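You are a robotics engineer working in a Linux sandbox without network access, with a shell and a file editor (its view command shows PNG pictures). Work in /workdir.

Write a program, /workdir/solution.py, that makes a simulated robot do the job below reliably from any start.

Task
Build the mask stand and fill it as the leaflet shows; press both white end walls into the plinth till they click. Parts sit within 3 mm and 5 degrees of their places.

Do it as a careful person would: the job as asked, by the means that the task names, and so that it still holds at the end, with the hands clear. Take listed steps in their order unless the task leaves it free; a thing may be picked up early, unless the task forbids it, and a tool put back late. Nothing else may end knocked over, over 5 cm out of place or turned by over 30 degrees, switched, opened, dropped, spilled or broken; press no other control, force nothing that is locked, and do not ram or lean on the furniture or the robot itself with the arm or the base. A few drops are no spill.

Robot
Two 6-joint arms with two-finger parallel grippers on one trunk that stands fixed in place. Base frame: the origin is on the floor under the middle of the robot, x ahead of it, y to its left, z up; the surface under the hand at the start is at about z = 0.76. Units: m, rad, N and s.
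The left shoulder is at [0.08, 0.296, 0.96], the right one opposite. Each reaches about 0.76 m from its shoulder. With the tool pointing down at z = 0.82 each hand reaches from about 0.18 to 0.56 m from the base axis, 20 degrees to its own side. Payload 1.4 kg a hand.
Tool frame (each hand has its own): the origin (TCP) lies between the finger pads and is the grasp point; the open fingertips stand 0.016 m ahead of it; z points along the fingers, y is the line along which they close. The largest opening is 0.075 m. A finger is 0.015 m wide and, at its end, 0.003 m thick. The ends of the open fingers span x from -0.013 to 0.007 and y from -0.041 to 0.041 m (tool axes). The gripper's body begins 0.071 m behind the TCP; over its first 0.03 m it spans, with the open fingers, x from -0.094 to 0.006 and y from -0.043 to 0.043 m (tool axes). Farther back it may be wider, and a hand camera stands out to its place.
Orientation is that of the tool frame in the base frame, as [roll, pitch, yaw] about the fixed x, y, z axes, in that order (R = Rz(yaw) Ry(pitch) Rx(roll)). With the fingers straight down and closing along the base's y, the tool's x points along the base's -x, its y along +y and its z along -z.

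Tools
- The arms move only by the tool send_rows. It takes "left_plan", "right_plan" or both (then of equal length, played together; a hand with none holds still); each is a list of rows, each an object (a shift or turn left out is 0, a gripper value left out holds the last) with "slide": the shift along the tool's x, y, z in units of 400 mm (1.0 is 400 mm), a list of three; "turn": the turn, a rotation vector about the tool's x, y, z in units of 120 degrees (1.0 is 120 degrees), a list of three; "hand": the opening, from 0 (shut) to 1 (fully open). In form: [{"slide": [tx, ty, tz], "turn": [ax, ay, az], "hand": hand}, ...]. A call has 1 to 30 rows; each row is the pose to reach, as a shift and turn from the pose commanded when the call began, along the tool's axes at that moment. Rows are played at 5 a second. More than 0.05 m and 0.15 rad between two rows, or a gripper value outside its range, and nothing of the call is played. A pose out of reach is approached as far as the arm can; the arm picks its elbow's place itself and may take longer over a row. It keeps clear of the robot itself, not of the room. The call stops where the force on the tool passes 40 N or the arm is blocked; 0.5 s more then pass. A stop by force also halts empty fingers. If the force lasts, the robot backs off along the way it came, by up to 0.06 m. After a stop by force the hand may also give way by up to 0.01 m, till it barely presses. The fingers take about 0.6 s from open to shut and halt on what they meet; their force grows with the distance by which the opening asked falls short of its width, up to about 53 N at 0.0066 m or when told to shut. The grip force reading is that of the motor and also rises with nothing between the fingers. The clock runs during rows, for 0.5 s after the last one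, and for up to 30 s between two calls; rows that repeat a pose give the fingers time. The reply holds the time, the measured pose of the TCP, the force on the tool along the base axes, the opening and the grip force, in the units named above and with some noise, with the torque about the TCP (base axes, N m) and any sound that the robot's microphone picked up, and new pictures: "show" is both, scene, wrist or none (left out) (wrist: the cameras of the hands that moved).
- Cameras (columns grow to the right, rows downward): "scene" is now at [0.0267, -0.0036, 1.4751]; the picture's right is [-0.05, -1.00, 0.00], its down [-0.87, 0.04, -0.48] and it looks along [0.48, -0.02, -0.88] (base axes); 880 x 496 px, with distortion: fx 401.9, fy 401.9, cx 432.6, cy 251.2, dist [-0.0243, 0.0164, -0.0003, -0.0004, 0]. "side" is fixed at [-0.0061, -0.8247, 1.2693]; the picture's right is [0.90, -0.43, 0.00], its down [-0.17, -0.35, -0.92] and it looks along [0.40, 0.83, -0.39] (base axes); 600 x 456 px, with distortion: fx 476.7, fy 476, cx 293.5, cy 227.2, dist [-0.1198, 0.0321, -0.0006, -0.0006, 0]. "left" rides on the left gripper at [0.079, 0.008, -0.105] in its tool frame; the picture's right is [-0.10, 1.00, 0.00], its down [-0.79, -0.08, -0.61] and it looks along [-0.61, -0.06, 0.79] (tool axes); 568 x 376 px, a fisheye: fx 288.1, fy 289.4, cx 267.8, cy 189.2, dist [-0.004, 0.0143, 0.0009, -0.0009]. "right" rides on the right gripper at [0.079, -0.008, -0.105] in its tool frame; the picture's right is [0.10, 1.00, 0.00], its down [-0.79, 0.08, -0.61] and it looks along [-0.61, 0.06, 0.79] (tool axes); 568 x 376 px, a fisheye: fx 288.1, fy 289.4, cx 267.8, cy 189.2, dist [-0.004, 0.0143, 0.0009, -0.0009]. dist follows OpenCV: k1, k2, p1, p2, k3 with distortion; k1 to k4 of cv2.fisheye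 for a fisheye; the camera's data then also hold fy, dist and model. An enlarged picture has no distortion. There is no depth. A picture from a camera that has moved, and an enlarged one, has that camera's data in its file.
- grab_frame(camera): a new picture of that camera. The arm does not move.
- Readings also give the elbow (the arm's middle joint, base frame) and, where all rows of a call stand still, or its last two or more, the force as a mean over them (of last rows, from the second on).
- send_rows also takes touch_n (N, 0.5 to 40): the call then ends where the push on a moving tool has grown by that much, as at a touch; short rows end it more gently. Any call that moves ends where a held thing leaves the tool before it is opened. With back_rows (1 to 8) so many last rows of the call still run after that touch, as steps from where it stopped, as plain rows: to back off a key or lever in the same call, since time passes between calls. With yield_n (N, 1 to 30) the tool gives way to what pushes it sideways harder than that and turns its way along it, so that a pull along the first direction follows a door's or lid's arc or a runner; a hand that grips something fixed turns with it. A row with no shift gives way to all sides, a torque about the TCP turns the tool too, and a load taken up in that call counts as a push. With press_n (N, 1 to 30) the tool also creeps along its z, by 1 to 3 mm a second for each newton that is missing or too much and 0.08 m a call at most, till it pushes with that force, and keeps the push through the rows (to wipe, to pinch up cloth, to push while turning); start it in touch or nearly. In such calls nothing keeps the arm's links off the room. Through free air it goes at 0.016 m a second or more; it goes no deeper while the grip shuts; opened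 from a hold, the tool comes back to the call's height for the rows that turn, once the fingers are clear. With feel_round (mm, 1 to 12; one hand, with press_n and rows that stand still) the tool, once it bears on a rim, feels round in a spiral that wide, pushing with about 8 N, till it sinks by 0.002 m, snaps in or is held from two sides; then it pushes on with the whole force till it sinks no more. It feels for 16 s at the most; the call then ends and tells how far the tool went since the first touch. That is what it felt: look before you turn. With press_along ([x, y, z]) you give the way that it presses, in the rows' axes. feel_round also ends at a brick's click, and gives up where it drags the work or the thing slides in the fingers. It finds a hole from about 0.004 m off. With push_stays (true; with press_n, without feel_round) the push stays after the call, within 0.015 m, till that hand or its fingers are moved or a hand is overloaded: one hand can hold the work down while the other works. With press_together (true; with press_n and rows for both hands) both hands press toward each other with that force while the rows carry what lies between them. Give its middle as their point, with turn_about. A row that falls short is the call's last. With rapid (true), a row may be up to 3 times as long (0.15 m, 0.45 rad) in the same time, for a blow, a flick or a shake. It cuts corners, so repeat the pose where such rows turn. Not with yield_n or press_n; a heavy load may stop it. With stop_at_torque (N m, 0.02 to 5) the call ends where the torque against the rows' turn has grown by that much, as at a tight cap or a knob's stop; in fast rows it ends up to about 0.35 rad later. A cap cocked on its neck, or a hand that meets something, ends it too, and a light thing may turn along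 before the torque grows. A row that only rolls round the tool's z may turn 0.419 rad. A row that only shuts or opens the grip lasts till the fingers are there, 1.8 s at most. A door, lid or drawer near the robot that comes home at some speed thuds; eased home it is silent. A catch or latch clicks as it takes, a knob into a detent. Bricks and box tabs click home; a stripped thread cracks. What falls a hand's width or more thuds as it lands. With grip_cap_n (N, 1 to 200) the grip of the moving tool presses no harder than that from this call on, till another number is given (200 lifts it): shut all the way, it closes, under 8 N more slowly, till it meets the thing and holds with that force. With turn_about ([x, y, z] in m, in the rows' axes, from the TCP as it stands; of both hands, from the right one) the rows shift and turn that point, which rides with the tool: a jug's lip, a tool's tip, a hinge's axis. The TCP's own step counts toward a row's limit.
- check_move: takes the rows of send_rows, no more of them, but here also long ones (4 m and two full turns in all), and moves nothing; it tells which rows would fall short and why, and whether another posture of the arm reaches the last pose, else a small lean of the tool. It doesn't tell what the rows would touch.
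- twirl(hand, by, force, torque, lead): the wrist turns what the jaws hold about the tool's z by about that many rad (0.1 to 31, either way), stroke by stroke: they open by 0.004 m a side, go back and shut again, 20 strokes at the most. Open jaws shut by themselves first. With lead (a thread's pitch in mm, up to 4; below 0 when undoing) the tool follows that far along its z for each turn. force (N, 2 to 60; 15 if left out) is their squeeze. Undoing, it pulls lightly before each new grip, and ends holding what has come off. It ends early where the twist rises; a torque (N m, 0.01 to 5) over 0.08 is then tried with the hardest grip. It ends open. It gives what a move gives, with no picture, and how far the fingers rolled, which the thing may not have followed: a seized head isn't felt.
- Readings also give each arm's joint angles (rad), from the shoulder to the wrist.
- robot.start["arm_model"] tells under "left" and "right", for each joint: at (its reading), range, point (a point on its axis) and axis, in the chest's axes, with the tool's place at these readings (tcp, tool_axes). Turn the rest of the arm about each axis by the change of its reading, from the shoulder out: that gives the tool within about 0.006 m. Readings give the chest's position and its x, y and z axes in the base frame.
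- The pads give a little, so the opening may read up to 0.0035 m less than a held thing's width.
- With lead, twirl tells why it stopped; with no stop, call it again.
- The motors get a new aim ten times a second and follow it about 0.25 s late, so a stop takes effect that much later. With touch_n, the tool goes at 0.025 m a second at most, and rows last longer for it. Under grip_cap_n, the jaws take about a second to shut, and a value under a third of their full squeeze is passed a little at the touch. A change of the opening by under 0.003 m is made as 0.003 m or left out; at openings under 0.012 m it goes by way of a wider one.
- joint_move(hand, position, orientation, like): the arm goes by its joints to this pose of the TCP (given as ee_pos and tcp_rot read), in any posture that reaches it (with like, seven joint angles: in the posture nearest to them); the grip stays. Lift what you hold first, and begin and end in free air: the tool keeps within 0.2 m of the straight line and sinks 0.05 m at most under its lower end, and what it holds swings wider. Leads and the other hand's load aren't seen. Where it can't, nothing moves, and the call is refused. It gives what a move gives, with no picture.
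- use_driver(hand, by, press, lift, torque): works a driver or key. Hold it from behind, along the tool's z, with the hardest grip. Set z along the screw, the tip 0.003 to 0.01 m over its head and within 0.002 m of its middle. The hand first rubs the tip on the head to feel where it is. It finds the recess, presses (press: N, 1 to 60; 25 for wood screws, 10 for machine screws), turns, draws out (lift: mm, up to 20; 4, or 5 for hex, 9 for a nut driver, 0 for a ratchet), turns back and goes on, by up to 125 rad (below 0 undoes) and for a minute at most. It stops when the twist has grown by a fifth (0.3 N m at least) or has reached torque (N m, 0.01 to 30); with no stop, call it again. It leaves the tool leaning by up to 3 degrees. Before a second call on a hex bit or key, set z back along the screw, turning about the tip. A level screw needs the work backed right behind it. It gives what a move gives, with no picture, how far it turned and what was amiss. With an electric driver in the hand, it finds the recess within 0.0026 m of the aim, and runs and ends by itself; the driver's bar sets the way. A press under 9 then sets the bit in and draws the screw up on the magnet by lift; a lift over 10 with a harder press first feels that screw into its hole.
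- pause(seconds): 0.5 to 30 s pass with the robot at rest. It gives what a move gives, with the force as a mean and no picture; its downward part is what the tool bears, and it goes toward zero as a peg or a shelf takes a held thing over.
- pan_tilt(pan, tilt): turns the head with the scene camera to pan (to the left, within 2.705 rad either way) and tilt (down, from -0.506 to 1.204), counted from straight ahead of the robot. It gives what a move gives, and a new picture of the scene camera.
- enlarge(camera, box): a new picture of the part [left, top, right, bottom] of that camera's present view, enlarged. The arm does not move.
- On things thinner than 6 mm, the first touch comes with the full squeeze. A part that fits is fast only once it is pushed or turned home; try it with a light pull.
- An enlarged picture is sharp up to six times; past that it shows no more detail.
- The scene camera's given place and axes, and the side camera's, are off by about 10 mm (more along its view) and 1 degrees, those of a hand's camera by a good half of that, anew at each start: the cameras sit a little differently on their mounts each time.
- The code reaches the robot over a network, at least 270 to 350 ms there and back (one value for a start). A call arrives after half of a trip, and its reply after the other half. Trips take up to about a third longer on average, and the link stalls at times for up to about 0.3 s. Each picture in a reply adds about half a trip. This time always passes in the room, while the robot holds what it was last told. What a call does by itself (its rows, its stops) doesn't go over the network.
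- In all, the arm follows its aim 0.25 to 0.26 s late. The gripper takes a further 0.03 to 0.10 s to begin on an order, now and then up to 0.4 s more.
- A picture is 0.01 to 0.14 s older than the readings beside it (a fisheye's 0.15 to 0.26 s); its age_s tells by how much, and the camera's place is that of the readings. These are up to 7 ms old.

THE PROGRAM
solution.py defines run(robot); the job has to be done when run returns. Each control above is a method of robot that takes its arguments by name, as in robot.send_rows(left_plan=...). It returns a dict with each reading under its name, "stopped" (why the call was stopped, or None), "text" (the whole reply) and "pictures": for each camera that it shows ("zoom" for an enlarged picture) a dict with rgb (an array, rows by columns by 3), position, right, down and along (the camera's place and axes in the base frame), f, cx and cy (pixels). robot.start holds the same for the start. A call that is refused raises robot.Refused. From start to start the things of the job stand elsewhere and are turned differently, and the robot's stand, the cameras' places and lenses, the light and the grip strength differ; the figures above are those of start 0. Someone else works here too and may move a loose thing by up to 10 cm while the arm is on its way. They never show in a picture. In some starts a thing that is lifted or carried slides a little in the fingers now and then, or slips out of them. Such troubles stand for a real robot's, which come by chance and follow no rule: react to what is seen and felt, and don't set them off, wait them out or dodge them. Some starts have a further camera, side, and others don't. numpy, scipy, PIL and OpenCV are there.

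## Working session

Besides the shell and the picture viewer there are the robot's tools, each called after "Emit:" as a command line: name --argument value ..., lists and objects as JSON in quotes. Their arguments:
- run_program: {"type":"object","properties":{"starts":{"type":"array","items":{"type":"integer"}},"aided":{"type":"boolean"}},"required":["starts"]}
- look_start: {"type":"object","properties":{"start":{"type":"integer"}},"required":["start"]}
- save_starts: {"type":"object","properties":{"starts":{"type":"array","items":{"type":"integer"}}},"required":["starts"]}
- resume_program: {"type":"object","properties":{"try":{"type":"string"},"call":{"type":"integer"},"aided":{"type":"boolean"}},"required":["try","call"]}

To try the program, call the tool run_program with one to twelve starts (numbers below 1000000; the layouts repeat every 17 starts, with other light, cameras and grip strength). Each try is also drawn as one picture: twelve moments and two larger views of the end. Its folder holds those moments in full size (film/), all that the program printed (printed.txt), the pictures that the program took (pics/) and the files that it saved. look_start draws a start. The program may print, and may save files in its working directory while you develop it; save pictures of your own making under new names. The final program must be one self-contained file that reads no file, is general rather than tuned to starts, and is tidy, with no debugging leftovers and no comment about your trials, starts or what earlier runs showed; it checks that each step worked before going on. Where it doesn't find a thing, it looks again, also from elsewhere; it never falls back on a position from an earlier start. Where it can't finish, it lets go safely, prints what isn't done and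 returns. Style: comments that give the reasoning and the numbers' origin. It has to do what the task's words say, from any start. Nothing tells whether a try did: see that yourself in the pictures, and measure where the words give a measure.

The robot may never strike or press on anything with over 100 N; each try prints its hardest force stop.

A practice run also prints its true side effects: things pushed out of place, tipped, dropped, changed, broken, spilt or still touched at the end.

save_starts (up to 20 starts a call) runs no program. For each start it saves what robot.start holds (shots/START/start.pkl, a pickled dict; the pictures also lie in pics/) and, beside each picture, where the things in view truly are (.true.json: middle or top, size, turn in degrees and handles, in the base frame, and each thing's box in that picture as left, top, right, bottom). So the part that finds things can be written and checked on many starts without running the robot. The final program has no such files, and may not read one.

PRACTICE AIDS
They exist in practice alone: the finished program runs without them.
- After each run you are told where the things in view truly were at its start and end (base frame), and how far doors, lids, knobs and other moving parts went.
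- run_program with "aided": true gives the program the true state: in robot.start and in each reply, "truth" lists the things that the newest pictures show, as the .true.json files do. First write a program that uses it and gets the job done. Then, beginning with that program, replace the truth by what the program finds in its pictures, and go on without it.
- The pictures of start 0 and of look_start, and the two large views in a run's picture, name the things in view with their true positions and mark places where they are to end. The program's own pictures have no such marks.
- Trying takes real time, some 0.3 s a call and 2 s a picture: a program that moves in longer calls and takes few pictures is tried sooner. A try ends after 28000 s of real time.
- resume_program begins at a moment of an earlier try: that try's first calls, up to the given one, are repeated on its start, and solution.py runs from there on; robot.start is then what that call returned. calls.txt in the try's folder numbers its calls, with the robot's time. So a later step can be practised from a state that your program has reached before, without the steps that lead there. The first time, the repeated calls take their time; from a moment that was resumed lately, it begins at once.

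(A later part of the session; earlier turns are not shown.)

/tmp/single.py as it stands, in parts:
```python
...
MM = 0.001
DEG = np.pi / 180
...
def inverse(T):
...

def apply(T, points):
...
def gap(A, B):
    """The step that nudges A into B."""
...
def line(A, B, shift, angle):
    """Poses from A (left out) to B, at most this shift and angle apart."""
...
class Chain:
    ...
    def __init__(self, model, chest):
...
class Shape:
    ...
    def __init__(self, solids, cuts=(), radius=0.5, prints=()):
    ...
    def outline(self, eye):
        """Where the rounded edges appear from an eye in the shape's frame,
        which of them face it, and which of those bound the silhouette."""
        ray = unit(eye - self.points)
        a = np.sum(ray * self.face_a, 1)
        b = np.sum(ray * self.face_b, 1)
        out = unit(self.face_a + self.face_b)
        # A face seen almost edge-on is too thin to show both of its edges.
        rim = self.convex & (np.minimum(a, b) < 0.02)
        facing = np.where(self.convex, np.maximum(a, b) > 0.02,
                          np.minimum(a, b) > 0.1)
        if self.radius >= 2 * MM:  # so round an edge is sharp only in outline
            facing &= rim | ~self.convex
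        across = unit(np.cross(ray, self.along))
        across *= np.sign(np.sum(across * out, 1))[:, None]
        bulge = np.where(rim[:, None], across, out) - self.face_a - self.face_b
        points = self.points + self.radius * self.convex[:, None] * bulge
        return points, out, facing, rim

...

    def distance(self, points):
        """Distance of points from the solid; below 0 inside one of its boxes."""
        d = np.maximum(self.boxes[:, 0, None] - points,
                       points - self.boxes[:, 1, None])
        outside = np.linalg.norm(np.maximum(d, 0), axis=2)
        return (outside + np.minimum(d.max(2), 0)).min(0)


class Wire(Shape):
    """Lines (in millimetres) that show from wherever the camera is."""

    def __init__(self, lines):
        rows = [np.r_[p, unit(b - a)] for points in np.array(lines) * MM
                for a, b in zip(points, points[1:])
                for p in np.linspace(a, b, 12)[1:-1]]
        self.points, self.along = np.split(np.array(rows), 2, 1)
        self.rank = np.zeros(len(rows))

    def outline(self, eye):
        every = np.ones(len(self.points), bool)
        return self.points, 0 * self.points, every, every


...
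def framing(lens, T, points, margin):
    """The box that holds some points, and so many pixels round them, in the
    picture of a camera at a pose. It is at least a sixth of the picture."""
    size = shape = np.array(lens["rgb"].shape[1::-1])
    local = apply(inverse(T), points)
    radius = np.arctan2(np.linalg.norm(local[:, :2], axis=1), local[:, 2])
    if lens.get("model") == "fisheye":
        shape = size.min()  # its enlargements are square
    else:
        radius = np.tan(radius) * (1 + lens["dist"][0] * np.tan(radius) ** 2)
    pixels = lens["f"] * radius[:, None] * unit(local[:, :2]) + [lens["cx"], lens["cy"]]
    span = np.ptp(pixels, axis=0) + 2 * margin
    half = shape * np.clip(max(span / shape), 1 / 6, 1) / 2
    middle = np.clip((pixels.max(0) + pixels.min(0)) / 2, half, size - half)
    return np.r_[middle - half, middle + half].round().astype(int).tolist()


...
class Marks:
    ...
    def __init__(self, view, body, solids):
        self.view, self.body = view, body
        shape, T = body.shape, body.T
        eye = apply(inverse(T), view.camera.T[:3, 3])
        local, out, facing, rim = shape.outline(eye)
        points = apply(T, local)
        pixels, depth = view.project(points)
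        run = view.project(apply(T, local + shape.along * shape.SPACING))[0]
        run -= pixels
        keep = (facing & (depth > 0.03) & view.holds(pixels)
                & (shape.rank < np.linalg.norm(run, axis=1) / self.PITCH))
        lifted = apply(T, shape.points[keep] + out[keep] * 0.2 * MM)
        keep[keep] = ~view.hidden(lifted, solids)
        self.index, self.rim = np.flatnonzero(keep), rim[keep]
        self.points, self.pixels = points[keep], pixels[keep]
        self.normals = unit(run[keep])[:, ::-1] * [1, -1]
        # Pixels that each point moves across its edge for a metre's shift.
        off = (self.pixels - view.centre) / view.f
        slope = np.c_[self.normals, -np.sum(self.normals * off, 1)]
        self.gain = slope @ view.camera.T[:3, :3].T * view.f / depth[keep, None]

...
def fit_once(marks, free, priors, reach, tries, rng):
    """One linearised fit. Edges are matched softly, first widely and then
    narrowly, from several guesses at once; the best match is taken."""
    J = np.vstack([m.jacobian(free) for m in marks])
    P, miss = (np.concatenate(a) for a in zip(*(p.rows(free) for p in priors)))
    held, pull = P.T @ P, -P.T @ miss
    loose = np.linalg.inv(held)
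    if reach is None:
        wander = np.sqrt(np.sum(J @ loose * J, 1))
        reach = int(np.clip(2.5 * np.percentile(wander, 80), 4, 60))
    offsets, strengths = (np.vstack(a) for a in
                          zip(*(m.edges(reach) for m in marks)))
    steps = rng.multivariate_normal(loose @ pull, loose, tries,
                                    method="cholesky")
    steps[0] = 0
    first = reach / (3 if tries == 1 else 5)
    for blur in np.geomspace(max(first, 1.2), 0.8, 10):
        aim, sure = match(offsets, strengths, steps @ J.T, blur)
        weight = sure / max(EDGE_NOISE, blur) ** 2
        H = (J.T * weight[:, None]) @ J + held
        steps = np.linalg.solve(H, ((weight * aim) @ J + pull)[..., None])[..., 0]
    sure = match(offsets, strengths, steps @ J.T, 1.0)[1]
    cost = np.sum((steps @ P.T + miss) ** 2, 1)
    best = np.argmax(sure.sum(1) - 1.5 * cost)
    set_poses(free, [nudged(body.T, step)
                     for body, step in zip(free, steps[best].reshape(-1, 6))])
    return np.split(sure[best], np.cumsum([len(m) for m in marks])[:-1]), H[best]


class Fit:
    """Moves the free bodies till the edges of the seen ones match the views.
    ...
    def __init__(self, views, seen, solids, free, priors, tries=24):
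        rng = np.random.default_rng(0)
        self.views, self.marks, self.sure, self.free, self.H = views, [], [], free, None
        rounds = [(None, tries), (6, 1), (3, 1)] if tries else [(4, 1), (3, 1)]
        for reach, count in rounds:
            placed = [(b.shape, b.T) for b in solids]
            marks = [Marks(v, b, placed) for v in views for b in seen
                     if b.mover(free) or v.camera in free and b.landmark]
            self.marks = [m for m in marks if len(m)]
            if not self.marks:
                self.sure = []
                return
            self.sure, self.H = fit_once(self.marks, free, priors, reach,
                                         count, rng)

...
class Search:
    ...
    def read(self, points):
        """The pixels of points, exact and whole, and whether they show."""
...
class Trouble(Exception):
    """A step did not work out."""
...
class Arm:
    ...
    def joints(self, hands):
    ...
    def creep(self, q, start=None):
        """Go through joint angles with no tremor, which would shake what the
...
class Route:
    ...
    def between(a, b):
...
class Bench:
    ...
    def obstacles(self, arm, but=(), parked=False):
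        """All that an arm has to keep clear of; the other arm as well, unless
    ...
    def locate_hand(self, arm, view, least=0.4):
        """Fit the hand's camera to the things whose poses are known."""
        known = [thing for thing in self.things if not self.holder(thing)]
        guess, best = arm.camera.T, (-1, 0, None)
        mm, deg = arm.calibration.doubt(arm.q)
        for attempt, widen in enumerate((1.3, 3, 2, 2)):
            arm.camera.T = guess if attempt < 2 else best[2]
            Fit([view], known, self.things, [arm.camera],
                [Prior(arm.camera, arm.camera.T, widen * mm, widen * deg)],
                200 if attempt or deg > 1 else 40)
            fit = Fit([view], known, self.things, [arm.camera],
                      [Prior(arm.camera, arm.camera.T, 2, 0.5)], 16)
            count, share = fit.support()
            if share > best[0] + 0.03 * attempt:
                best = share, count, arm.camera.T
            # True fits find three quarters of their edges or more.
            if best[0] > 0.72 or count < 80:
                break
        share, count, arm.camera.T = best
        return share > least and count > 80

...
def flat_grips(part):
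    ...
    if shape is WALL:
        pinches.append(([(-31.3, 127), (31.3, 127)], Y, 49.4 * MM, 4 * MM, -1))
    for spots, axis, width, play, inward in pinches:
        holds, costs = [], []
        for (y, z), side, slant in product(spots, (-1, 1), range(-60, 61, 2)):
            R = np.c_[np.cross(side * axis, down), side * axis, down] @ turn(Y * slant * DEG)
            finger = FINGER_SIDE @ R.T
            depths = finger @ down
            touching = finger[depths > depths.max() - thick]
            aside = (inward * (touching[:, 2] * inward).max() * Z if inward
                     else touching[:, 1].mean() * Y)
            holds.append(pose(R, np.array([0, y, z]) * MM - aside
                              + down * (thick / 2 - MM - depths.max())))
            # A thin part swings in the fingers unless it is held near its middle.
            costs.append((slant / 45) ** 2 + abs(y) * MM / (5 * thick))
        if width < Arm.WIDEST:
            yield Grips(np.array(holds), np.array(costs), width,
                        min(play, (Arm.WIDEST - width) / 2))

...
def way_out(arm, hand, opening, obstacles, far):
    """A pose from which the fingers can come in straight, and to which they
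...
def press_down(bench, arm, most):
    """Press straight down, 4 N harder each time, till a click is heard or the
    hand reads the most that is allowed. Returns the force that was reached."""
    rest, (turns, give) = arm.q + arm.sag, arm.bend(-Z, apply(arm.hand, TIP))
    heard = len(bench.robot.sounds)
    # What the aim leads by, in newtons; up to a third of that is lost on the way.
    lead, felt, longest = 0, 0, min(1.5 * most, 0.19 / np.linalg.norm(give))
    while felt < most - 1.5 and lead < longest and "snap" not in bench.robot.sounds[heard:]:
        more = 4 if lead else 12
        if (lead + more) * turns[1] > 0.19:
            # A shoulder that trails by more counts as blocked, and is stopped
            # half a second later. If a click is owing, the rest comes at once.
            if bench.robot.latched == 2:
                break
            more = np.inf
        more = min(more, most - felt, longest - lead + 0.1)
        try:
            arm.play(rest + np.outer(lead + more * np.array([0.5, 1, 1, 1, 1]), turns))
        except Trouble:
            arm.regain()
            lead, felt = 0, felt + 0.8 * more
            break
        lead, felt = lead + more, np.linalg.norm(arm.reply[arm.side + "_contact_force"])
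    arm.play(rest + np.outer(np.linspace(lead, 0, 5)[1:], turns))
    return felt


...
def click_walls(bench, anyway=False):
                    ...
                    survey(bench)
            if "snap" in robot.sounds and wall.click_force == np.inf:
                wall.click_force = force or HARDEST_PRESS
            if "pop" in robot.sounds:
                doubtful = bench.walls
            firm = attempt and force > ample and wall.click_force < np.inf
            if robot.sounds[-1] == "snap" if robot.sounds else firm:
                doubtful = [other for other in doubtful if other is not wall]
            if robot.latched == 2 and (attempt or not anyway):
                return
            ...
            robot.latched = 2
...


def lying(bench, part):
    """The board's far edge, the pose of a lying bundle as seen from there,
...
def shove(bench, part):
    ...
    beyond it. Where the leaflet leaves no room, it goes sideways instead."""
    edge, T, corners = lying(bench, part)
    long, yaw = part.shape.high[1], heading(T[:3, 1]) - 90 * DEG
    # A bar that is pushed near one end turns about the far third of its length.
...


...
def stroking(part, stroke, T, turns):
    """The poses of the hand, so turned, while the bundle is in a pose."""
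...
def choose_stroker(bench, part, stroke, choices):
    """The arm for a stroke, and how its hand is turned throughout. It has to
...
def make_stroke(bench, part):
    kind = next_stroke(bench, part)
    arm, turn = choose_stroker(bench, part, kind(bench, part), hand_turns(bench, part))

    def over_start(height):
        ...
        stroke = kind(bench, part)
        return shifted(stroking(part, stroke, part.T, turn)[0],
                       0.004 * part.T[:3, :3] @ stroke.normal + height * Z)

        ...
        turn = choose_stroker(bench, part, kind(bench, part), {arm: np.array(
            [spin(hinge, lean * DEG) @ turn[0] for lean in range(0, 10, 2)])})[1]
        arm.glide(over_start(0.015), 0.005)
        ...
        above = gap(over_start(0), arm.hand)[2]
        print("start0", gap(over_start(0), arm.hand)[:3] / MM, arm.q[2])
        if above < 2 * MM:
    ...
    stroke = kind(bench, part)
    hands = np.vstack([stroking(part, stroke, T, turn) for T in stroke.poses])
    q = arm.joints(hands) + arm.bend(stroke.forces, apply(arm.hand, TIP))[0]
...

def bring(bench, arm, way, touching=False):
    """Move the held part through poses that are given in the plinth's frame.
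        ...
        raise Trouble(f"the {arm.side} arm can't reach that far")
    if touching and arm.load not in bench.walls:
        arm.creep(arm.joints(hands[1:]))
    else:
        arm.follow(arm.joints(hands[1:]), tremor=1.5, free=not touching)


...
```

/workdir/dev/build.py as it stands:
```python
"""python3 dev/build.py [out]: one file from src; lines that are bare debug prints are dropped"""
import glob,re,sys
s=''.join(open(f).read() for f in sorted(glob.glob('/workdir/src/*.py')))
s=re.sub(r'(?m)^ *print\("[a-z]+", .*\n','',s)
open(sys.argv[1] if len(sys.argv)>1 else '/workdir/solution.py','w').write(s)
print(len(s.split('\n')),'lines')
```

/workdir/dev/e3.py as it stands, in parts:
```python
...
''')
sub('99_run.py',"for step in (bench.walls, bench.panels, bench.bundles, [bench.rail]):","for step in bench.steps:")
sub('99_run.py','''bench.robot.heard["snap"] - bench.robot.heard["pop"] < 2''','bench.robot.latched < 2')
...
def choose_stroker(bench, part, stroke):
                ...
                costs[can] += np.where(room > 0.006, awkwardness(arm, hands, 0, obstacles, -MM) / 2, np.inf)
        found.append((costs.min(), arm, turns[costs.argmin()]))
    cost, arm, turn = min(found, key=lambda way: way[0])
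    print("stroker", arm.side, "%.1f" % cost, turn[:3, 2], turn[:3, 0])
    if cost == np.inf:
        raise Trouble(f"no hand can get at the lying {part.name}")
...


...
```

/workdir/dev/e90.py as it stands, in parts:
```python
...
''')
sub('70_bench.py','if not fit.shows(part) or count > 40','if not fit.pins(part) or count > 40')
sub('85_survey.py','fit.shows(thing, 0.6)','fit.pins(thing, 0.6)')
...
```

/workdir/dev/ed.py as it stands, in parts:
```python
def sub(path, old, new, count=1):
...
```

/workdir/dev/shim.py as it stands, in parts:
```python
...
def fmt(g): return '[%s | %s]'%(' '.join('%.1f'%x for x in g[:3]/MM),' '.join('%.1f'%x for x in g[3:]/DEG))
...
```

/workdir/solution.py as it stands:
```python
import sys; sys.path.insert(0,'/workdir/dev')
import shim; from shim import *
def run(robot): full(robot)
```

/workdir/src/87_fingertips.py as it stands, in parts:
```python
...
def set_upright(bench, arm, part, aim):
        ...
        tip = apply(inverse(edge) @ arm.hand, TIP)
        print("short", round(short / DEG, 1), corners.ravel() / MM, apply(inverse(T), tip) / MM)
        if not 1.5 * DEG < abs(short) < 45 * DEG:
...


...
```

```bash
cd /workdir; cat dev/shim.py; cat dev/smoke.py; sed -n 228,250p src/87_fingertips.py; sed -n 105,125p src/87_fingertips.py; sed -n 384,392p src/90_steps.py; sed -n 268,282p src/90_steps.py
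```

```text
"""Development harness: recorder, checkpoints, overlays."""
import sys; sys.path.insert(0,'/workdir/dev')
import lib; lib.load()
from lib import *
import layouts
np.set_printoptions(precision=2,suppress=True,linewidth=200)
class Rec:
    def __init__(s,robot,n=0): s._r=robot; s.start=robot.start; s.Refused=robot.Refused; s.n=n; s.last=robot.start; s.truth=None
    def __getattr__(s,name):
        if name.startswith('_'): raise AttributeError(name)
        def f(**kw):
            s.n+=1; r=getattr(s._r,name)(**kw); s.last=r if 'time' in r else s.last
            if r.get('truth'): s.truth=r['truth']
            for l in r['text'].split('\n'):
                if any(w in l.lower() for w in('sound','click','thud','stopped','slid','heard')): print(f'  [{s.n}] {l[:200]}')
            return r
        return f
class P(pickle.Pickler):
    def persistent_id(s,o): return 'robot' if isinstance(o,Rec) else None
def save(bench,name):
    with open(f'cp_{name}.pkl','wb') as f: P(f).dump((bench,bench.robot.controls.n))
    print('checkpoint',name,'call',bench.robot.controls.n)
def restore(path,rec=None):
    if rec is None:
        class R: start=pickle.load(open('/workdir/shots/0/start.pkl','rb')); Refused=Exception
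        rec=Rec(R())
    class U(pickle.Unpickler):
        def persistent_load(s,i): return rec
    b,n=U(open(path,'rb')).load()
    rec.n=n
    if not hasattr(b.robot,'sounds'):
        h=b.robot.heard; b.robot.sounds=['pop']*(h['pop']>b.pops); b.robot.latched=h['snap']-h['pop']
        for w in b.walls: w.click_force=w.click_force or np.inf
    for t in [b.board,b.blocks,b.plinth,b.leaflet]+b.parts:
        w=t.name.split(); t.shape={'board':BOARD,'blocks':BLOCKS,'plinth':PLINTH,'leaflet':LEAFLET,'wall':WALL,'rail':RAIL,'panel':PANELS.get(w[0]),'bundle':BUNDLES.get(w[0])}[w[-1]]
    for t in [b.board,b.blocks,b.plinth,b.leaflet]+b.parts: t.__dict__.setdefault('refuted',[])
    b.search_order=b.panels+b.walls+b.bundles+[b.rail]
    return b
def fmt(g): return '[%s | %s]'%(' '.join('%.1f'%x for x in g[:3]/MM),' '.join('%.1f'%x for x in g[3:]/DEG))
def overlay(fit,name):
    ims=[]
    for v in dict.fromkeys(m.view for m in fit.marks):
        im=np.ascontiguousarray(v.rgb.astype(np.uint8))
        for m,s in zip(fit.marks,fit.sure):
            if m.view is v:
                for p,k in zip(m.pixels,s): cv2.circle(im,tuple((p*16).astype(int)),13,(0,255,0) if k>.4 else (255,0,0),-1,cv2.LINE_AA,4)
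        ims.append(im)
    if ims:
        h=max(i.shape[0] for i in ims); Image.fromarray(np.hstack([np.pad(i,((0,h-i.shape[0]),(0,0),(0,0))) for i in ims])).save(name+'.jpg',quality=88)
_look=Bench.look
def look(self,arm,*a,**k):
    before=arm.hand; g0=arm.grip; t=time.process_time(); fit=_look(self,arm,*a,**k); n=self.robot.controls.n
    overlay(fit,'o%03d'%n)
    with open('looks.txt','a') as lf: print(n,arm.side[0],'%d %.2f'%fit.support(),int(bool(arm.load)),*('%.5f'%x for x in np.r_[arm.q,(arm.camera.T@inverse(arm.mount))[:3].ravel()]),file=lf)
    sup=' '.join('%s:%d/%.2f'%(b.name.replace(' ','')[:7],*fit.support(b)) for b in fit.free if b.shape is not None)
    extra=''
    if arm.load and fit.H is not None:
        i=6*fit.free.index(arm.load); extra=' grip'+fmt(gap(g0,arm.grip))+' sd'+fmt(np.sqrt(np.diag(np.linalg.inv(fit.H)))[i:i+6])
    sup+=' ends '+' '.join('%s:%d/%.2f'%(b.name.replace(' ','')[:7],*fit.support(b,ends=True)) for b in fit.free if b.shape is not None)
    sup+=' views '+' '.join('%d/%.2f'%fit.support(arm.load,v) for v in fit.views)
    print(f'  [{n}] look {arm.side[0]} d{fmt(gap(before,arm.hand))} all:%d/%.2f'%fit.support(),sup,extra,'%.1fs'%(time.process_time()-t))
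    return fit
Bench.look=look
_shows=Fit.shows
def shows(fit,thing,*a):
    if sys._getframe(1).f_code.co_name=='size_up':
        rec=sys._getframe(1).f_locals['bench'].robot.controls; overlay(fit,'u%03d'%rec.n)
        for t in rec.truth or []:
            if t['name'].startswith(thing.name.split()[0]) and 'bundle' in t['name']: print('truth',t['tilt'],t['centre'],'mine %.1f'%np.degrees(np.arccos(thing.T[2,2])),apply(thing.T,thing.shape.middle)/MM)
    who=sys._getframe(1).f_code.co_name; who=sys._getframe(2).f_code.co_name if who=='pins' else who
    with open('shows.txt','a') as f: f.write(' '.join([who,thing.name.replace(' ','_'),'%d %.2f'%fit.support(thing),'%d %.2f'%fit.support(thing,ends=True)])+'\n')
    return _shows(fit,thing,*a)
Fit.shows=shows
def traced(name):
    real=getattr(Arm,name)
    def f(self,q,*a,**k):
        q0=self.q.copy()
        try: return real(self,q,*a,**k)
        finally:
            e=gap(self.chain.forward(q[-1])[0],self.chain.forward(self.q)[0])
            with open('trace.txt','a') as t: print(self.robot.controls.n,self.side[0],name[0]+('' if k.get('free',True) else '!'),'q',self.q,'move',((q[-1]-q0)*1e3).round().astype(int),'err',((self.q-q[-1])*1e3).round().astype(int),'sag',(self.sag*1e3).round().astype(int),fmt(e),('foot '+fmt(np.r_[self.load.T[:3,3]*1,0,0,0])) if self.load else '',file=t)
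    setattr(Arm,name,f)
traced('follow'); traced('creep')
def from_truth(b,start):
    L=layouts.layout(start%17)
    b.board.T=L['board']; b.blocks.local=np.eye(4); b.plinth.T=L['plinth']; b.walls[0].T=L['wall 1']; b.walls[1].T=L['wall 2']; b.rail.T=L['rail']
    for p in b.panels+b.bundles: p.T=L[p.name]
    b.leaflet.T=L['board']@at(*{0:(.255,-.06),5:(.245,-.02),12:(.245,-.04),13:(.25,.013),15:(.24,-.036),16:(.25,-.08)}.get(start%17,(.25,-.06)),-.0105)@spin(Y,LEAFLET_LEAN)
def start_no(): return int(os.getcwd().split('start')[-1].split('_')[0])
def boot(robot):
    robot=Rec(robot); b=Bench(robot); from_truth(b,start_no()); b.leaflet.T=None
    for a in b.arms: b.park(a)
    v=b.head_view(apply(b.board.T,[[-.16,-.36,0],[-.16,.36,0],[.3,.4,.1],[.3,-.4,0]]))
    Fit([v],b.things,b.things,[b.head],[Prior(b.head,b.head.T,10,1)],200); f=Fit([v],b.things,b.things,[b.head],[Prior(b.head,b.head.T,2,.3)],50); overlay(f,'head')
    for a,y in ((b.left,.08),(b.right,-.1)):
        H=shifted(b.plinth.T@spin(Y,-25*DEG)@DOWN,[-.08,y,.19]); b.travel(a,H,.075)
        v=b.hand_view(a); m=a.mount; print('mount',b.calibrate_mount(a,v),fmt(gap(m,a.mount)))
        b.look(a,[b.plinth])
        if a is b.left: b.park(a)
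    return b
def brief(n=3000):
    """keep the console short; everything goes to log.txt"""
    import builtins; f=open('log.txt','w'); real=builtins.print
    def p(*a,**k):
        real(*a,file=f,flush=True)
        if a and str(a[0]).startswith(('#','Not ')): real(*[str(x)[:90] for x in a])
    builtins.print=p
def begin(robot):
    """fresh boot, or the checkpoint named in dev/resume.txt when resumed"""
    brief()
    if robot.start['time']==0: return boot(robot)
    return restore('/workdir/runs/'+open('/workdir/dev/resume.txt').read().strip(),Rec(robot))
def full(robot):
    """the real run(), logged; a resumed try goes on from the checkpoint in dev/resume.txt"""
    brief(); rec=Rec(robot); real=lib.survey; t0=time.time()
    def survey(b):
        save(b,'%03d'%rec.n); print('== t=%.0f'%rec.last['time'],[p.name for p in b.parts if not p.carrier][:1]); real(b)
    lib.survey=survey
    if robot.start['time']>0:
        b=restore('/workdir/runs/'+open('/workdir/dev/resume.txt').read().strip(),rec); b.panels[1].mouth=.106; lib.Bench.__init__=lambda s,r:s.__dict__.update(b.__dict__); lib.get_ready=lambda b:None
    try: lib.run(rec)
    finally: print('# end t=%.0f real=%.0f calls=%d'%(rec.last['time'],time.time()-t0,rec.n))
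_follow=Bench.follow_load
def follow_load(self,arm,views,loose):
    if DUMP:
        rec=self.robot.controls
        d=dict(side=arm.side,load=arm.load.name,grip=arm.grip,mount=arm.mount,hand=arm.hand,camera=arm.camera.T,loose=loose,truth=rec.truth,
            things={t.name:(t.T,t.carrier and t.carrier.name) for t in self.things},caller=[f.name for f in __import__('traceback').extract_stack()][-7:-3],
            views=[dict(png=cv2.imencode('.png',v.rgb.astype(np.uint8))[1],f=v.f,centre=v.centre,T=v.camera.T,b=(v.blockers.middles,v.blockers.axes,np.array(v.blockers.halves))) for v in views])
        pickle.dump(d,open('d%03d.pkl'%rec.n,'wb'))
    return _follow(self,arm,views,loose)
DUMP=True; Bench.follow_load=follow_load
"""Drive steps against a perfect-servo fake robot with canned pictures, to catch exceptions."""
from shim import *
import tempfile; os.chdir(tempfile.mkdtemp())
run='/workdir/runs/053_start151'
pics=sorted(glob.glob(run+'/pics/*zoom.png'))
scene=readpic([f for f in pics if Image.open(f).size[0]==880][3]); hand=readpic([f for f in pics if Image.open(f).size[0]!=880][8])
class Fake:
    Refused=ZeroDivisionError; start=pickle.load(open('/workdir/shots/0/start.pkl','rb'))
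    def reply(s):
        r=dict(s.start); r['text']=''; r['stopped']=None
        for a in b.arms:
            T=a.chain.forward(a.chain.solve(s.T[a.side])[0]-s.sag[a.side])[0]
            r[a.side+'_ee_pos']=T[:3,3]; r[a.side+'_tcp_rot']=Rotation.from_matrix(T[:3,:3]).as_euler('xyz'); r[a.side+'_gripper_width']=s.w[a.side]
        return r
    def send_rows(s,**k):
        for side in('left','right'):
            if side+'_plan' in k:
                row=k[side+'_plan'][-1]; s.T[side]=s.T[side]@pose(turn(np.array(row['turn'])*120*DEG),np.array(row['slide'])*.4)
                if 'hand' in row: s.w[side]=max(row['hand']*.075,getattr(b,side).width)
        return s.reply()
    def pause(s,**k): return s.reply()
    def joint_move(s,**k): return s.reply()
    def enlarge(s,camera,box): r=s.reply(); r['pictures']={'zoom':scene if camera=='scene' else hand}; return r
def load(cp):
    global b
    f=Fake(); b=restore(cp,Rec(f)); f.T={a.side:a.order for a in b.arms}; f.w={a.side:a.opening for a in b.arms}; f.sag={a.side:a.sag.copy() for a in b.arms}
    return b
if __name__=='__main__':
    Fit.shows=lambda *a:True; Bench.confirm=lambda s,a,p:s.look(a,[p],p.corners); Bench.locate_hand=lambda *a:True; lib.survey=lambda b:None; lib.identify=lambda *a:None
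    real=Bench.look
    def look(s,arm,*a,**k):
        keep=[(t,t.T) for t in s.things]; g=arm.grip; left=arm.leftover; learn=arm.calibration.learn; arm.calibration.learn=lambda *a:None
        f=real(s,arm,*a,**k); set_poses(*zip(*keep)); arm.grip=g; arm.leftover=left; return f
    Bench.look=look
    b=load(run+'/cp_014.pkl')
    print(attempt(b,make_stroke,b.bundles[0]))
    b=load(run+'/cp_014.pkl')
    for p in (b.walls[0],b.panels[0],b.bundles[1]):
        print(attempt(b,install,p,0))
    body = np.vstack([HAND_BODY, HAND_CAMERA])
    for arm, turns in choices.items():
        obstacles = bench.obstacles(arm, [part], parked=True)
        firm = bench.obstacles(arm, [part, bench.leaflet], parked=True)
        ridges = FINGER_RIDGES @ (inverse(first) @ turns)[:, :3, :3].transpose(0, 2, 1)
        slope = np.arctan2(ridges @ stroke.normal, ridges @ X).max(1).clip(0)
        costs = (slope / (25 * DEG)) ** 4 + awkwardness(
            arm, stroking(part, stroke, first, turns) @ at(z=-0.04), 0, obstacles, -0.005)
        for T in stroke.poses[np.linspace(0, len(stroke.poses) - 1, 5).astype(int)]:
            can = np.isfinite(costs)
            if can.any():
                hands = stroking(part, stroke, T, turns[can])
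                room = Boxes.riding(hands, body).clearance(Boxes.riding(T, part.shape.bounds))
                costs[can] += np.where(room > 0.006, (
                    awkwardness(arm, hands, 0, firm, -MM)
                    + awkwardness(arm, hands, 0, obstacles, -0.025) / 3) / 3, np.inf)
        found.append((costs.min(), arm, turns[costs.argmin()], slope[costs.argmin()]))
    cost, arm, turn, slope = min(found, key=lambda way: way[0])
    print("stroker", arm.side, "%.1f" % cost, turn[:3, 2], turn[:3, 0], "slope %.0f" % (slope / DEG))
    if cost == np.inf:
        raise Trouble(f"no hand can get at the lying {part.name}")
    return arm, turn[None]

    """
    robot, doubtful = bench.robot, bench.walls
    if robot.latched == 2 and not anyway:
        return
    # While one hand is full, the other may be too far off to succeed.
    for attempt in range(2 if any(arm.load for arm in bench.arms) else 6):
        for wall in doubtful:
            robot.sounds.clear()
            ample, force = min(wall.click_force + 8, HARDEST_PRESS - 4), 0
            try:
                force = press_on(bench, wall, HARDEST_PRESS if attempt else ample + 3)
            except Trouble as trouble:
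                print("trouble", trouble)
                with suppress(Trouble):
                    survey(bench)
            if "snap" in robot.sounds and wall.click_force == np.inf:
                wall.click_force = force or HARDEST_PRESS
            if "pop" in robot.sounds:
                doubtful = bench.walls
            firm = attempt and force > ample and wall.click_force < np.inf
            if robot.sounds[-1] == "snap" if robot.sounds else firm:
        arm = bench.holder(part)
        # The true grip is a little off the planned one, so be more lenient now.
        costs = plan.placing(arm, arm.grip[None], least_gap=-MM, margin=0.03)
        if costs.min() < np.inf and arm.width == plan.fine.width:
            part.place, part.drop = plan.places[costs.argmin()]
            print("drop", part.drop)
            return arm
        if not (meeting := plan.meeting(arm)):
            break
        way = np.array(dip) @ at(*np.array(aside) * MM)
        look()
        line_up(bench, arm, way[0])
        bring(bench, arm, way[1:], touching=True)
        print("dip", foot().ravel() / MM)
        if foot()[:, 2].min() < -0.002:
            if end:
                steer(bench, arm, [lowered(6, short=-3.5), lowered(8, short=-3.5, tilt=0)])
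            else:
                bring(bench, arm, [lowered(10)], touching=True)
            look()
            print("in", foot().ravel() / MM)
            # A panel that is further off than half its groove's width has missed it.
            if foot()[:, 2].max() < -0.003 and (part not in bench.panels
                                                or abs(foot()[:, 0]).max() < 2.6 * MM):
```

```bash
cd /workdir/dev; python3 - <<'E'
from ed import *
f='87_fingertips.py'
sub(f,'''        found.append((costs.min(), arm, turns[costs.argmin()], slope[costs.argmin()]))
    cost, arm, turn, slope = min(found, key=lambda way: way[0])
    print("stroker", arm.side, "%.1f" % cost, turn[:3, 2], turn[:3, 0], "slope %.0f" % (slope / DEG))
''','''        found.append((costs.min(), arm, turns[costs.argmin()]))
    cost, arm, turned = min(found, key=lambda way: way[0])
    print("stroker", arm.side, "%.1f" % cost, turned[:3, 2], turned[:3, 0], "slope 0")
''')
sub(f,"    return arm, turn[None]\n","    return arm, turned[None]\n")
sub(f,"    arm, turn = choose_stroker(","    arm, turned = choose_stroker(")
sub(f,"stroking(part, stroke, part.T, turn)[0]","stroking(part, stroke, part.T, turned)[0]")
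sub(f,"        turn = choose_stroker(","        turned = choose_stroker(")
sub(f,"@ turn[0] for lean","@ turned[0] for lean")
sub(f,"stroking(part, stroke, T, turn) for T","stroking(part, stroke, T, turned) for T")
sub(f,'print("start0"','print("startz"')
sub(f,'''            except Trouble as trouble:
                print("trouble", trouble)
''','''            except Trouble:
''')
sub(f,"    for attempt in range(2 if any","    for retry in range(2 if any")
sub(f,"HARDEST_PRESS if attempt else","HARDEST_PRESS if retry else")
sub(f,"firm = attempt and","firm = retry and")
sub(f,"and (attempt or not anyway)","and (retry or not anyway)")
sub('99_run.py','''        print("trouble", trouble)\n''','')
sub('70_bench.py',"for attempt, widen in enumerate","for retry, widen in enumerate")
sub('70_bench.py',"guess if attempt < 2","guess if retry < 2")
sub('70_bench.py',"200 if attempt or deg","200 if retry or deg")
sub('70_bench.py',"0.03 * attempt","0.03 * retry")
E
cd ../src; sed -i 's/touching=True/in_touch=True/; s/way, touching=False/way, in_touch=False/; s/if touching and arm.load/if in_touch and arm.load/; s/free=not touching/free=not in_touch/' 90_steps.py
sed -i 's/touching = finger\[depths/low = finger[depths/; s/(touching\[:, 2\] \* inward)/(low[:, 2] * inward)/; s/else touching\[:, 1\]/else low[:, 1]/' 80_grips.py
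sed -i 's/    span = np.ptp(pixels/    extent = np.ptp(pixels/; s/max(span \/ shape)/max(extent \/ shape)/' 40_vision.py
cat >> ../dev/shim.py <<'E'
def _tinit(s,m): Exception.__init__(s,m); print('trouble',m)
Trouble.__init__=_tinit
E
cat > ../dev/lint.py <<'E'
import ast,sys,builtins,collections
src=open(sys.argv[1]).read(); t=ast.parse(src)
top=set()
for n in t.body:
    if isinstance(n,(ast.FunctionDef,ast.ClassDef)): top.add(n.name)
    elif isinstance(n,(ast.Import,ast.ImportFrom)): top|={(a.asname or a.name) for a in n.names}
    else: top|={x.id for x in ast.walk(n) if isinstance(x,ast.Name) and isinstance(x.ctx,ast.Store)}
loads=collections.Counter(x.id for x in ast.walk(t) if isinstance(x,ast.Name) and isinstance(x.ctx,ast.Load))
attrs=collections.Counter(x.attr for x in ast.walk(t) if isinstance(x,ast.Attribute) and isinstance(x.ctx,ast.Load))
print('unused top',[n for n in top if not loads[n]])
print('unused attrs',{x.attr for x in ast.walk(t) if isinstance(x,ast.Attribute) and isinstance(x.ctx,ast.Store) and not attrs[x.attr]})
fs=[n for n in t.body if isinstance(n,ast.FunctionDef)]
for c in t.body:
    if isinstance(c,ast.ClassDef):
        for m in c.body:
            if isinstance(m,ast.FunctionDef):
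                fs.append(m)
                if not attrs[m.name] and not m.name.startswith('__'): print('unused method',c.name,m.name)
for f in fs:
    st={x.id for x in ast.walk(f) if isinstance(x,ast.Name) and isinstance(x.ctx,ast.Store)}|{a.arg for a in ast.walk(f) if isinstance(a,ast.arg)}|{x.name for x in ast.walk(f) if isinstance(x,(ast.ExceptHandler,ast.FunctionDef)) and x is not f and x.name}
    ld={x.id for x in ast.walk(f) if isinstance(x,ast.Name) and isinstance(x.ctx,ast.Load)}
    for w,s in (('unused',st-ld-{'_','self','cls'}),('undefined',ld-st-top-set(dir(builtins))),('shadows',st&top)):
        if s: print(f.name,w,s)
for i,l in enumerate(src.split('\n')):
    if len(l)>100 or 'print(' in l: print(i+1,l)
E
cd ..; python3 dev/build.py /tmp/single.py; python3 dev/lint.py /tmp/single.py
```

```text
2880 lines
unused top []
unused attrs {'free', 'rim', 'H'}
unused method Shape distance
at shadows {'y', 'x', 'z'}
apply shadows {'points'}
angle_about shadows {'b', 'a'}
crossed_boxes shadows {'points', 'enter'}
block shadows {'y', 'x'}
bundle_shape shadows {'x', 'high', 'z', 'side'}
framing shadows {'points'}
fit_once shadows {'a'}
finger_boxes shadows {'x0'}
upright shadows {'z'}
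face_grips shadows {'y', 'high', 'side'}
flat_grips shadows {'y', 'z', 'side'}
get_ready shadows {'y', 'side'}
survey shadows {'y', 'x'}
choose_finger shadows {'z', 'y', 'b', 'a'}
shove shadows {'side'}
size_up shadows {'x', 'z'}
set_upright unused {'corners'}
enter shadows {'side'}
solve shadows {'b', 'a', 'side'}
__init__ shadows {'b', 'a'}
_merge shadows {'high', 'a'}
_sample_edges shadows {'b', 'a'}
outline shadows {'b', 'a', 'points'}
hides shadows {'points'}
distance shadows {'points'}
__init__ shadows {'b', 'a', 'points'}
outline unused {'eye'}
project shadows {'points'}
hidden shadows {'points'}
__init__ shadows {'points', 'run'}
edges shadows {'side'}
__init__ shadows {'b'}
clearance shadows {'b', 'a'}
crossed shadows {'points'}
weigh_edges shadows {'run'}
poses shadows {'points'}
read shadows {'points'}
score shadows {'points', 'b', 'a', 'run'}
__init__ shadows {'side'}
play shadows {'high'}
between shadows {'b', 'a'}
passable shadows {'b', 'a'}
search shadows {'b', 'a'}
rows shadows {'b', 'a'}
__init__ shadows {'colour', 'y', 'x', 'side'}
home shadows {'side'}
hand_view undefined {'HAND_BOX'}
head_view shadows {'points', 'a'}
far_views shadows {'points'}
board_view shadows {'y', 'x', 'z'}
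follow_load shadows {'match'}
look shadows {'points'}
2371     arm.creep(arm.joints(line(clear, way_out(arm, clear, 0, bench.obstacles(arm), 0.035), 0.005, 1)))
2867         print(f"Not finished: {trouble}.")
2877             print(f"Not done: the {part.name} is not in its place.")
2879         print("Not done: not both walls were heard to click and stay so.")
```

```bash
cd /workdir/dev; python3 - <<'E'
from ed import *
between('30_shapes.py','\n    def distance(self, points):','\n\nclass Wire','')
sub('30_shapes.py','''        """Where the rounded edges appear from an eye in the shape's frame,
        which of them face it, and which of those bound the silhouette."""''','''        """Where the rounded edges appear from an eye in the shape's frame,
        which way is out at each point, and which points face the eye."""''')
sub('30_shapes.py','return points, out, facing, rim','return points, out, facing')
sub('30_shapes.py','''        every = np.ones(len(self.points), bool)
        return self.points, 0 * self.points, every, every''','''        return self.points, 0 * self.points, np.ones(len(self.points), bool)''')
f='40_vision.py'
sub(f,'local, out, facing, rim = shape','local, out, facing = shape')
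sub(f,'self.index, self.rim = np.flatnonzero(keep), rim[keep]','self.index = np.flatnonzero(keep)')
sub(f,'[:-1]), H[best]','[:-1])')
sub(f,'self.views, self.marks, self.sure, self.free, self.H = views, [], [], free, None','self.views, self.marks, self.sure = views, [], []')
sub(f,'''            self.sure, self.H = fit_once(self.marks, free, priors, reach,
                                         count, rng)''','''            self.sure = fit_once(self.marks, free, priors, reach, count, rng)''')
f='87_fingertips.py'
sub(f,'''        edge, T, corners = lying(bench, part)
        short =''','''        edge, T, _ = lying(bench, part)
        short =''')
sub(f,'corners.ravel() / MM, apply(inverse(T), tip) / MM)','_.ravel() / MM, apply(inverse(T), tip) / MM)')
sub(f,'''    arm.creep(arm.joints(line(clear, way_out(arm, clear, 0, bench.obstacles(arm), 0.035), 0.005, 1)))
''','''    away = way_out(arm, clear, 0, bench.obstacles(arm), 0.035)
    arm.creep(arm.joints(line(clear, away, 0.005, 1)))
''')
s=open('shim.py').read()
s=s.replace('''    if arm.load and fit.H is not None:
        i=6*fit.free.index(arm.load); extra=' grip'+fmt(gap(g0,arm.grip))+' sd'+fmt(np.sqrt(np.diag(np.linalg.inv(fit.H)))[i:i+6])
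''','''    if arm.load: extra=' grip'+fmt(gap(g0,arm.grip))
''')
s+='''_finit=Fit.__init__
def _fi(s,views,seen,solids,free,*a,**k): s.free=free; _finit(s,views,seen,solids,free,*a,**k)
Fit.__init__=_fi
'''
open('shim.py','w').write(s)
E
cd ..; head -12 src/10_geometry.py; ls src; python3 dev/build.py /tmp/single.py; python3 dev/lint.py /tmp/single.py | grep -v shadows; sed -n 95,112p src/30_shapes.py
```

```text
import re
from collections import Counter, namedtuple
from contextlib import suppress
from functools import cached_property
from itertools import pairwise, product

import cv2
import numpy as np
from scipy.sparse.csgraph import shortest_path
from scipy.spatial.transform import Rotation

# ------------------------------------------------------------------ poses
10_geometry.py
20_kinematics.py
30_shapes.py
35_parts.py
40_vision.py
50_clearance.py
55_search.py
60_arm.py
65_route.py
70_bench.py
80_grips.py
85_survey.py
87_fingertips.py
90_steps.py
99_run.py
2872 lines
unused top []
unused attrs set()
outline unused {'eye'}
hand_view undefined {'HAND_BOX'}
2859         print(f"Not finished: {trouble}.")
2869             print(f"Not done: the {part.name} is not in its place.")
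2871         print("Not done: not both walls were heard to click and stay so.")
                        rows.append(np.r_[p, np.eye(3)[a], *sides, convex])
        return rows

    def outline(self, eye):
        """Where the rounded edges appear from an eye in the shape's frame,
        which way is out at each point, and which points face the eye."""
        ray = unit(eye - self.points)
        a = np.sum(ray * self.face_a, 1)
        b = np.sum(ray * self.face_b, 1)
        out = unit(self.face_a + self.face_b)
        # A face seen almost edge-on is too thin to show both of its edges.
        rim = self.convex & (np.minimum(a, b) < 0.02)
        facing = np.where(self.convex, np.maximum(a, b) > 0.02,
                          np.minimum(a, b) > 0.1)
        if self.radius >= 2 * MM:  # so round an edge is sharp only in outline
            facing &= rim | ~self.convex
        across = unit(np.cross(ray, self.along))
        across *= np.sign(np.sum(across * out, 1))[:, None]
```

```bash
cd /workdir; cat > src/00_head.py <<'E'
"""Builds the mask stand and fills it, in the leaflet's order: both end walls
into the plinth till they click, the three panels, the two bundles, the rail.

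The fits have half a millimetre of play, and the arms' readings err by ten
times that. So everything is done by sight. Edge models of the parts are
searched for in the pictures and fitted to them; the same fits tell where the
cameras and the hands truly are, and how a part lies in the fingers. Each part
is taken (and passed from hand to hand if need be), lined up over its place,
lowered in stages, let go and measured. What goes wrong raises Trouble; then
the table is surveyed anew, and the part is tried again from where it is.
"""

E
python3 dev/build.py; python3 -c "import ast;ast.parse(open('solution.py').read())"; cd dev; time python3 smoke.py 2>&1 | grep -v "look\|^stage\|^dip\|^seat" | tail -20
```

```text
2884 lines
stroker left 6.9 [ 0.71 -0.02 -0.71] [-0.02 -1.   -0.  ] slope 0
trouble the left arm can't reach that far
the left arm can't reach that far
plan left wall 1.6
drop 0
skid -0.26 3
steer [0.01 0.01 0.02 0.01 0.01 0.02]
steer [-0.  0.  0. -0.  0.  0.]
in [-0.   3.5 -8.  -0.   3.5 -8. ]
None
plan blue panel 3.5
drop 0.015
in [ -1.41   0.35 -12.18  -1.4    0.35 -11.61]
None
plan blue bundle 9.0
handover left [0.38 0.   0.97] [-0.46  0.29  0.84] [ 0. 30. 88.]
drop 0
in [  1.58   0.95 -14.77   1.57   0.94 -13.57]
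trouble the blue bundle does not sit in its place
the blue bundle does not sit in its place
real	0m47.094s
user	0m56.920s
sys	0m0.466s
```

```bash
cd /workdir; diff -r src_bak_067 src | grep '^[<>]' | cut -c1-130 | grep -v "touch" | head -90; cp solution.py dev/single_v2.py
```

```text
<         which of them face it, and which of those bound the silhouette."""
>         which way is out at each point, and which points face the eye."""
<         return points, out, facing, rim
>         return points, out, facing
<     def distance(self, points):
<         """Distance of points from the solid; below 0 inside one of its boxes."""
<         d = np.maximum(self.boxes[:, 0, None] - points,
<                        points - self.boxes[:, 1, None])
<         outside = np.linalg.norm(np.maximum(d, 0), axis=2)
<         return (outside + np.minimum(d.max(2), 0)).min(0)
< 
<         every = np.ones(len(self.points), bool)
<         return self.points, 0 * self.points, every, every
>         return self.points, 0 * self.points, np.ones(len(self.points), bool)
<     span = np.ptp(pixels, axis=0) + 2 * margin
<     half = shape * np.clip(max(span / shape), 1 / 6, 1) / 2
>     extent = np.ptp(pixels, axis=0) + 2 * margin
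>     half = shape * np.clip(max(extent / shape), 1 / 6, 1) / 2
<         local, out, facing, rim = shape.outline(eye)
>         local, out, facing = shape.outline(eye)
<         self.index, self.rim = np.flatnonzero(keep), rim[keep]
>         self.index = np.flatnonzero(keep)
<     return np.split(sure[best], np.cumsum([len(m) for m in marks])[:-1]), H[best]
>     return np.split(sure[best], np.cumsum([len(m) for m in marks])[:-1])
<         self.views, self.marks, self.sure, self.free, self.H = views, [], [], free, None
>         self.views, self.marks, self.sure = views, [], []
<             self.sure, self.H = fit_once(self.marks, free, priors, reach,
<                                          count, rng)
>             self.sure = fit_once(self.marks, free, priors, reach, count, rng)
<         for attempt, widen in enumerate((1.3, 3, 2, 2)):
<             arm.camera.T = guess if attempt < 2 else best[2]
>         for retry, widen in enumerate((1.3, 3, 2, 2)):
>             arm.camera.T = guess if retry < 2 else best[2]
<                 200 if attempt or deg > 1 else 40)
>                 200 if retry or deg > 1 else 40)
<             if share > best[0] + 0.03 * attempt:
>             if share > best[0] + 0.03 * retry:
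>             low = finger[depths > depths.max() - thick]
>             aside = (inward * (low[:, 2] * inward).max() * Z if inward
>                      else low[:, 1].mean() * Y)
<     for attempt in range(2 if any(arm.load for arm in bench.arms) else 6):
>     for retry in range(2 if any(arm.load for arm in bench.arms) else 6):
<                 force = press_on(bench, wall, HARDEST_PRESS if attempt else ample + 3)
<             except Trouble as trouble:
<                 print("trouble", trouble)
>                 force = press_on(bench, wall, HARDEST_PRESS if retry else ample + 3)
>             except Trouble:
<             firm = attempt and force > ample and wall.click_force < np.inf
>             firm = retry and force > ample and wall.click_force < np.inf
<             if robot.latched == 2 and (attempt or not anyway):
>             if robot.latched == 2 and (retry or not anyway):
<         found.append((costs.min(), arm, turns[costs.argmin()], slope[costs.argmin()]))
<     cost, arm, turn, slope = min(found, key=lambda way: way[0])
<     print("stroker", arm.side, "%.1f" % cost, turn[:3, 2], turn[:3, 0], "slope %.0f" % (slope / DEG))
>         found.append((costs.min(), arm, turns[costs.argmin()]))
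>     cost, arm, turned = min(found, key=lambda way: way[0])
>     print("stroker", arm.side, "%.1f" % cost, turned[:3, 2], turned[:3, 0], "slope 0")
<     return arm, turn[None]
>     return arm, turned[None]
<         edge, T, corners = lying(bench, part)
>         edge, T, _ = lying(bench, part)
<         print("short", round(short / DEG, 1), corners.ravel() / MM, apply(inverse(T), tip) / MM)
>         print("short", round(short / DEG, 1), _.ravel() / MM, apply(inverse(T), tip) / MM)
<     arm, turn = choose_stroker(bench, part, kind(bench, part), hand_turns(bench, part))
>     arm, turned = choose_stroker(bench, part, kind(bench, part), hand_turns(bench, part))
<         return shifted(stroking(part, stroke, part.T, turn)[0],
>         return shifted(stroking(part, stroke, part.T, turned)[0],
<         turn = choose_stroker(bench, part, kind(bench, part), {arm: np.array(
<             [spin(hinge, lean * DEG) @ turn[0] for lean in range(0, 10, 2)])})[1]
>         turned = choose_stroker(bench, part, kind(bench, part), {arm: np.array(
>             [spin(hinge, lean * DEG) @ turned[0] for lean in range(0, 10, 2)])})[1]
<         print("start0", gap(over_start(0), arm.hand)[:3] / MM, arm.q[2])
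>         print("startz", gap(over_start(0), arm.hand)[:3] / MM, arm.q[2])
<     hands = np.vstack([stroking(part, stroke, T, turn) for T in stroke.poses])
>     hands = np.vstack([stroking(part, stroke, T, turned) for T in stroke.poses])
<     arm.creep(arm.joints(line(clear, way_out(arm, clear, 0, bench.obstacles(arm), 0.035), 0.005, 1)))
>     away = way_out(arm, clear, 0, bench.obstacles(arm), 0.035)
>     arm.creep(arm.joints(line(clear, away, 0.005, 1)))
<         print("trouble", trouble)
```

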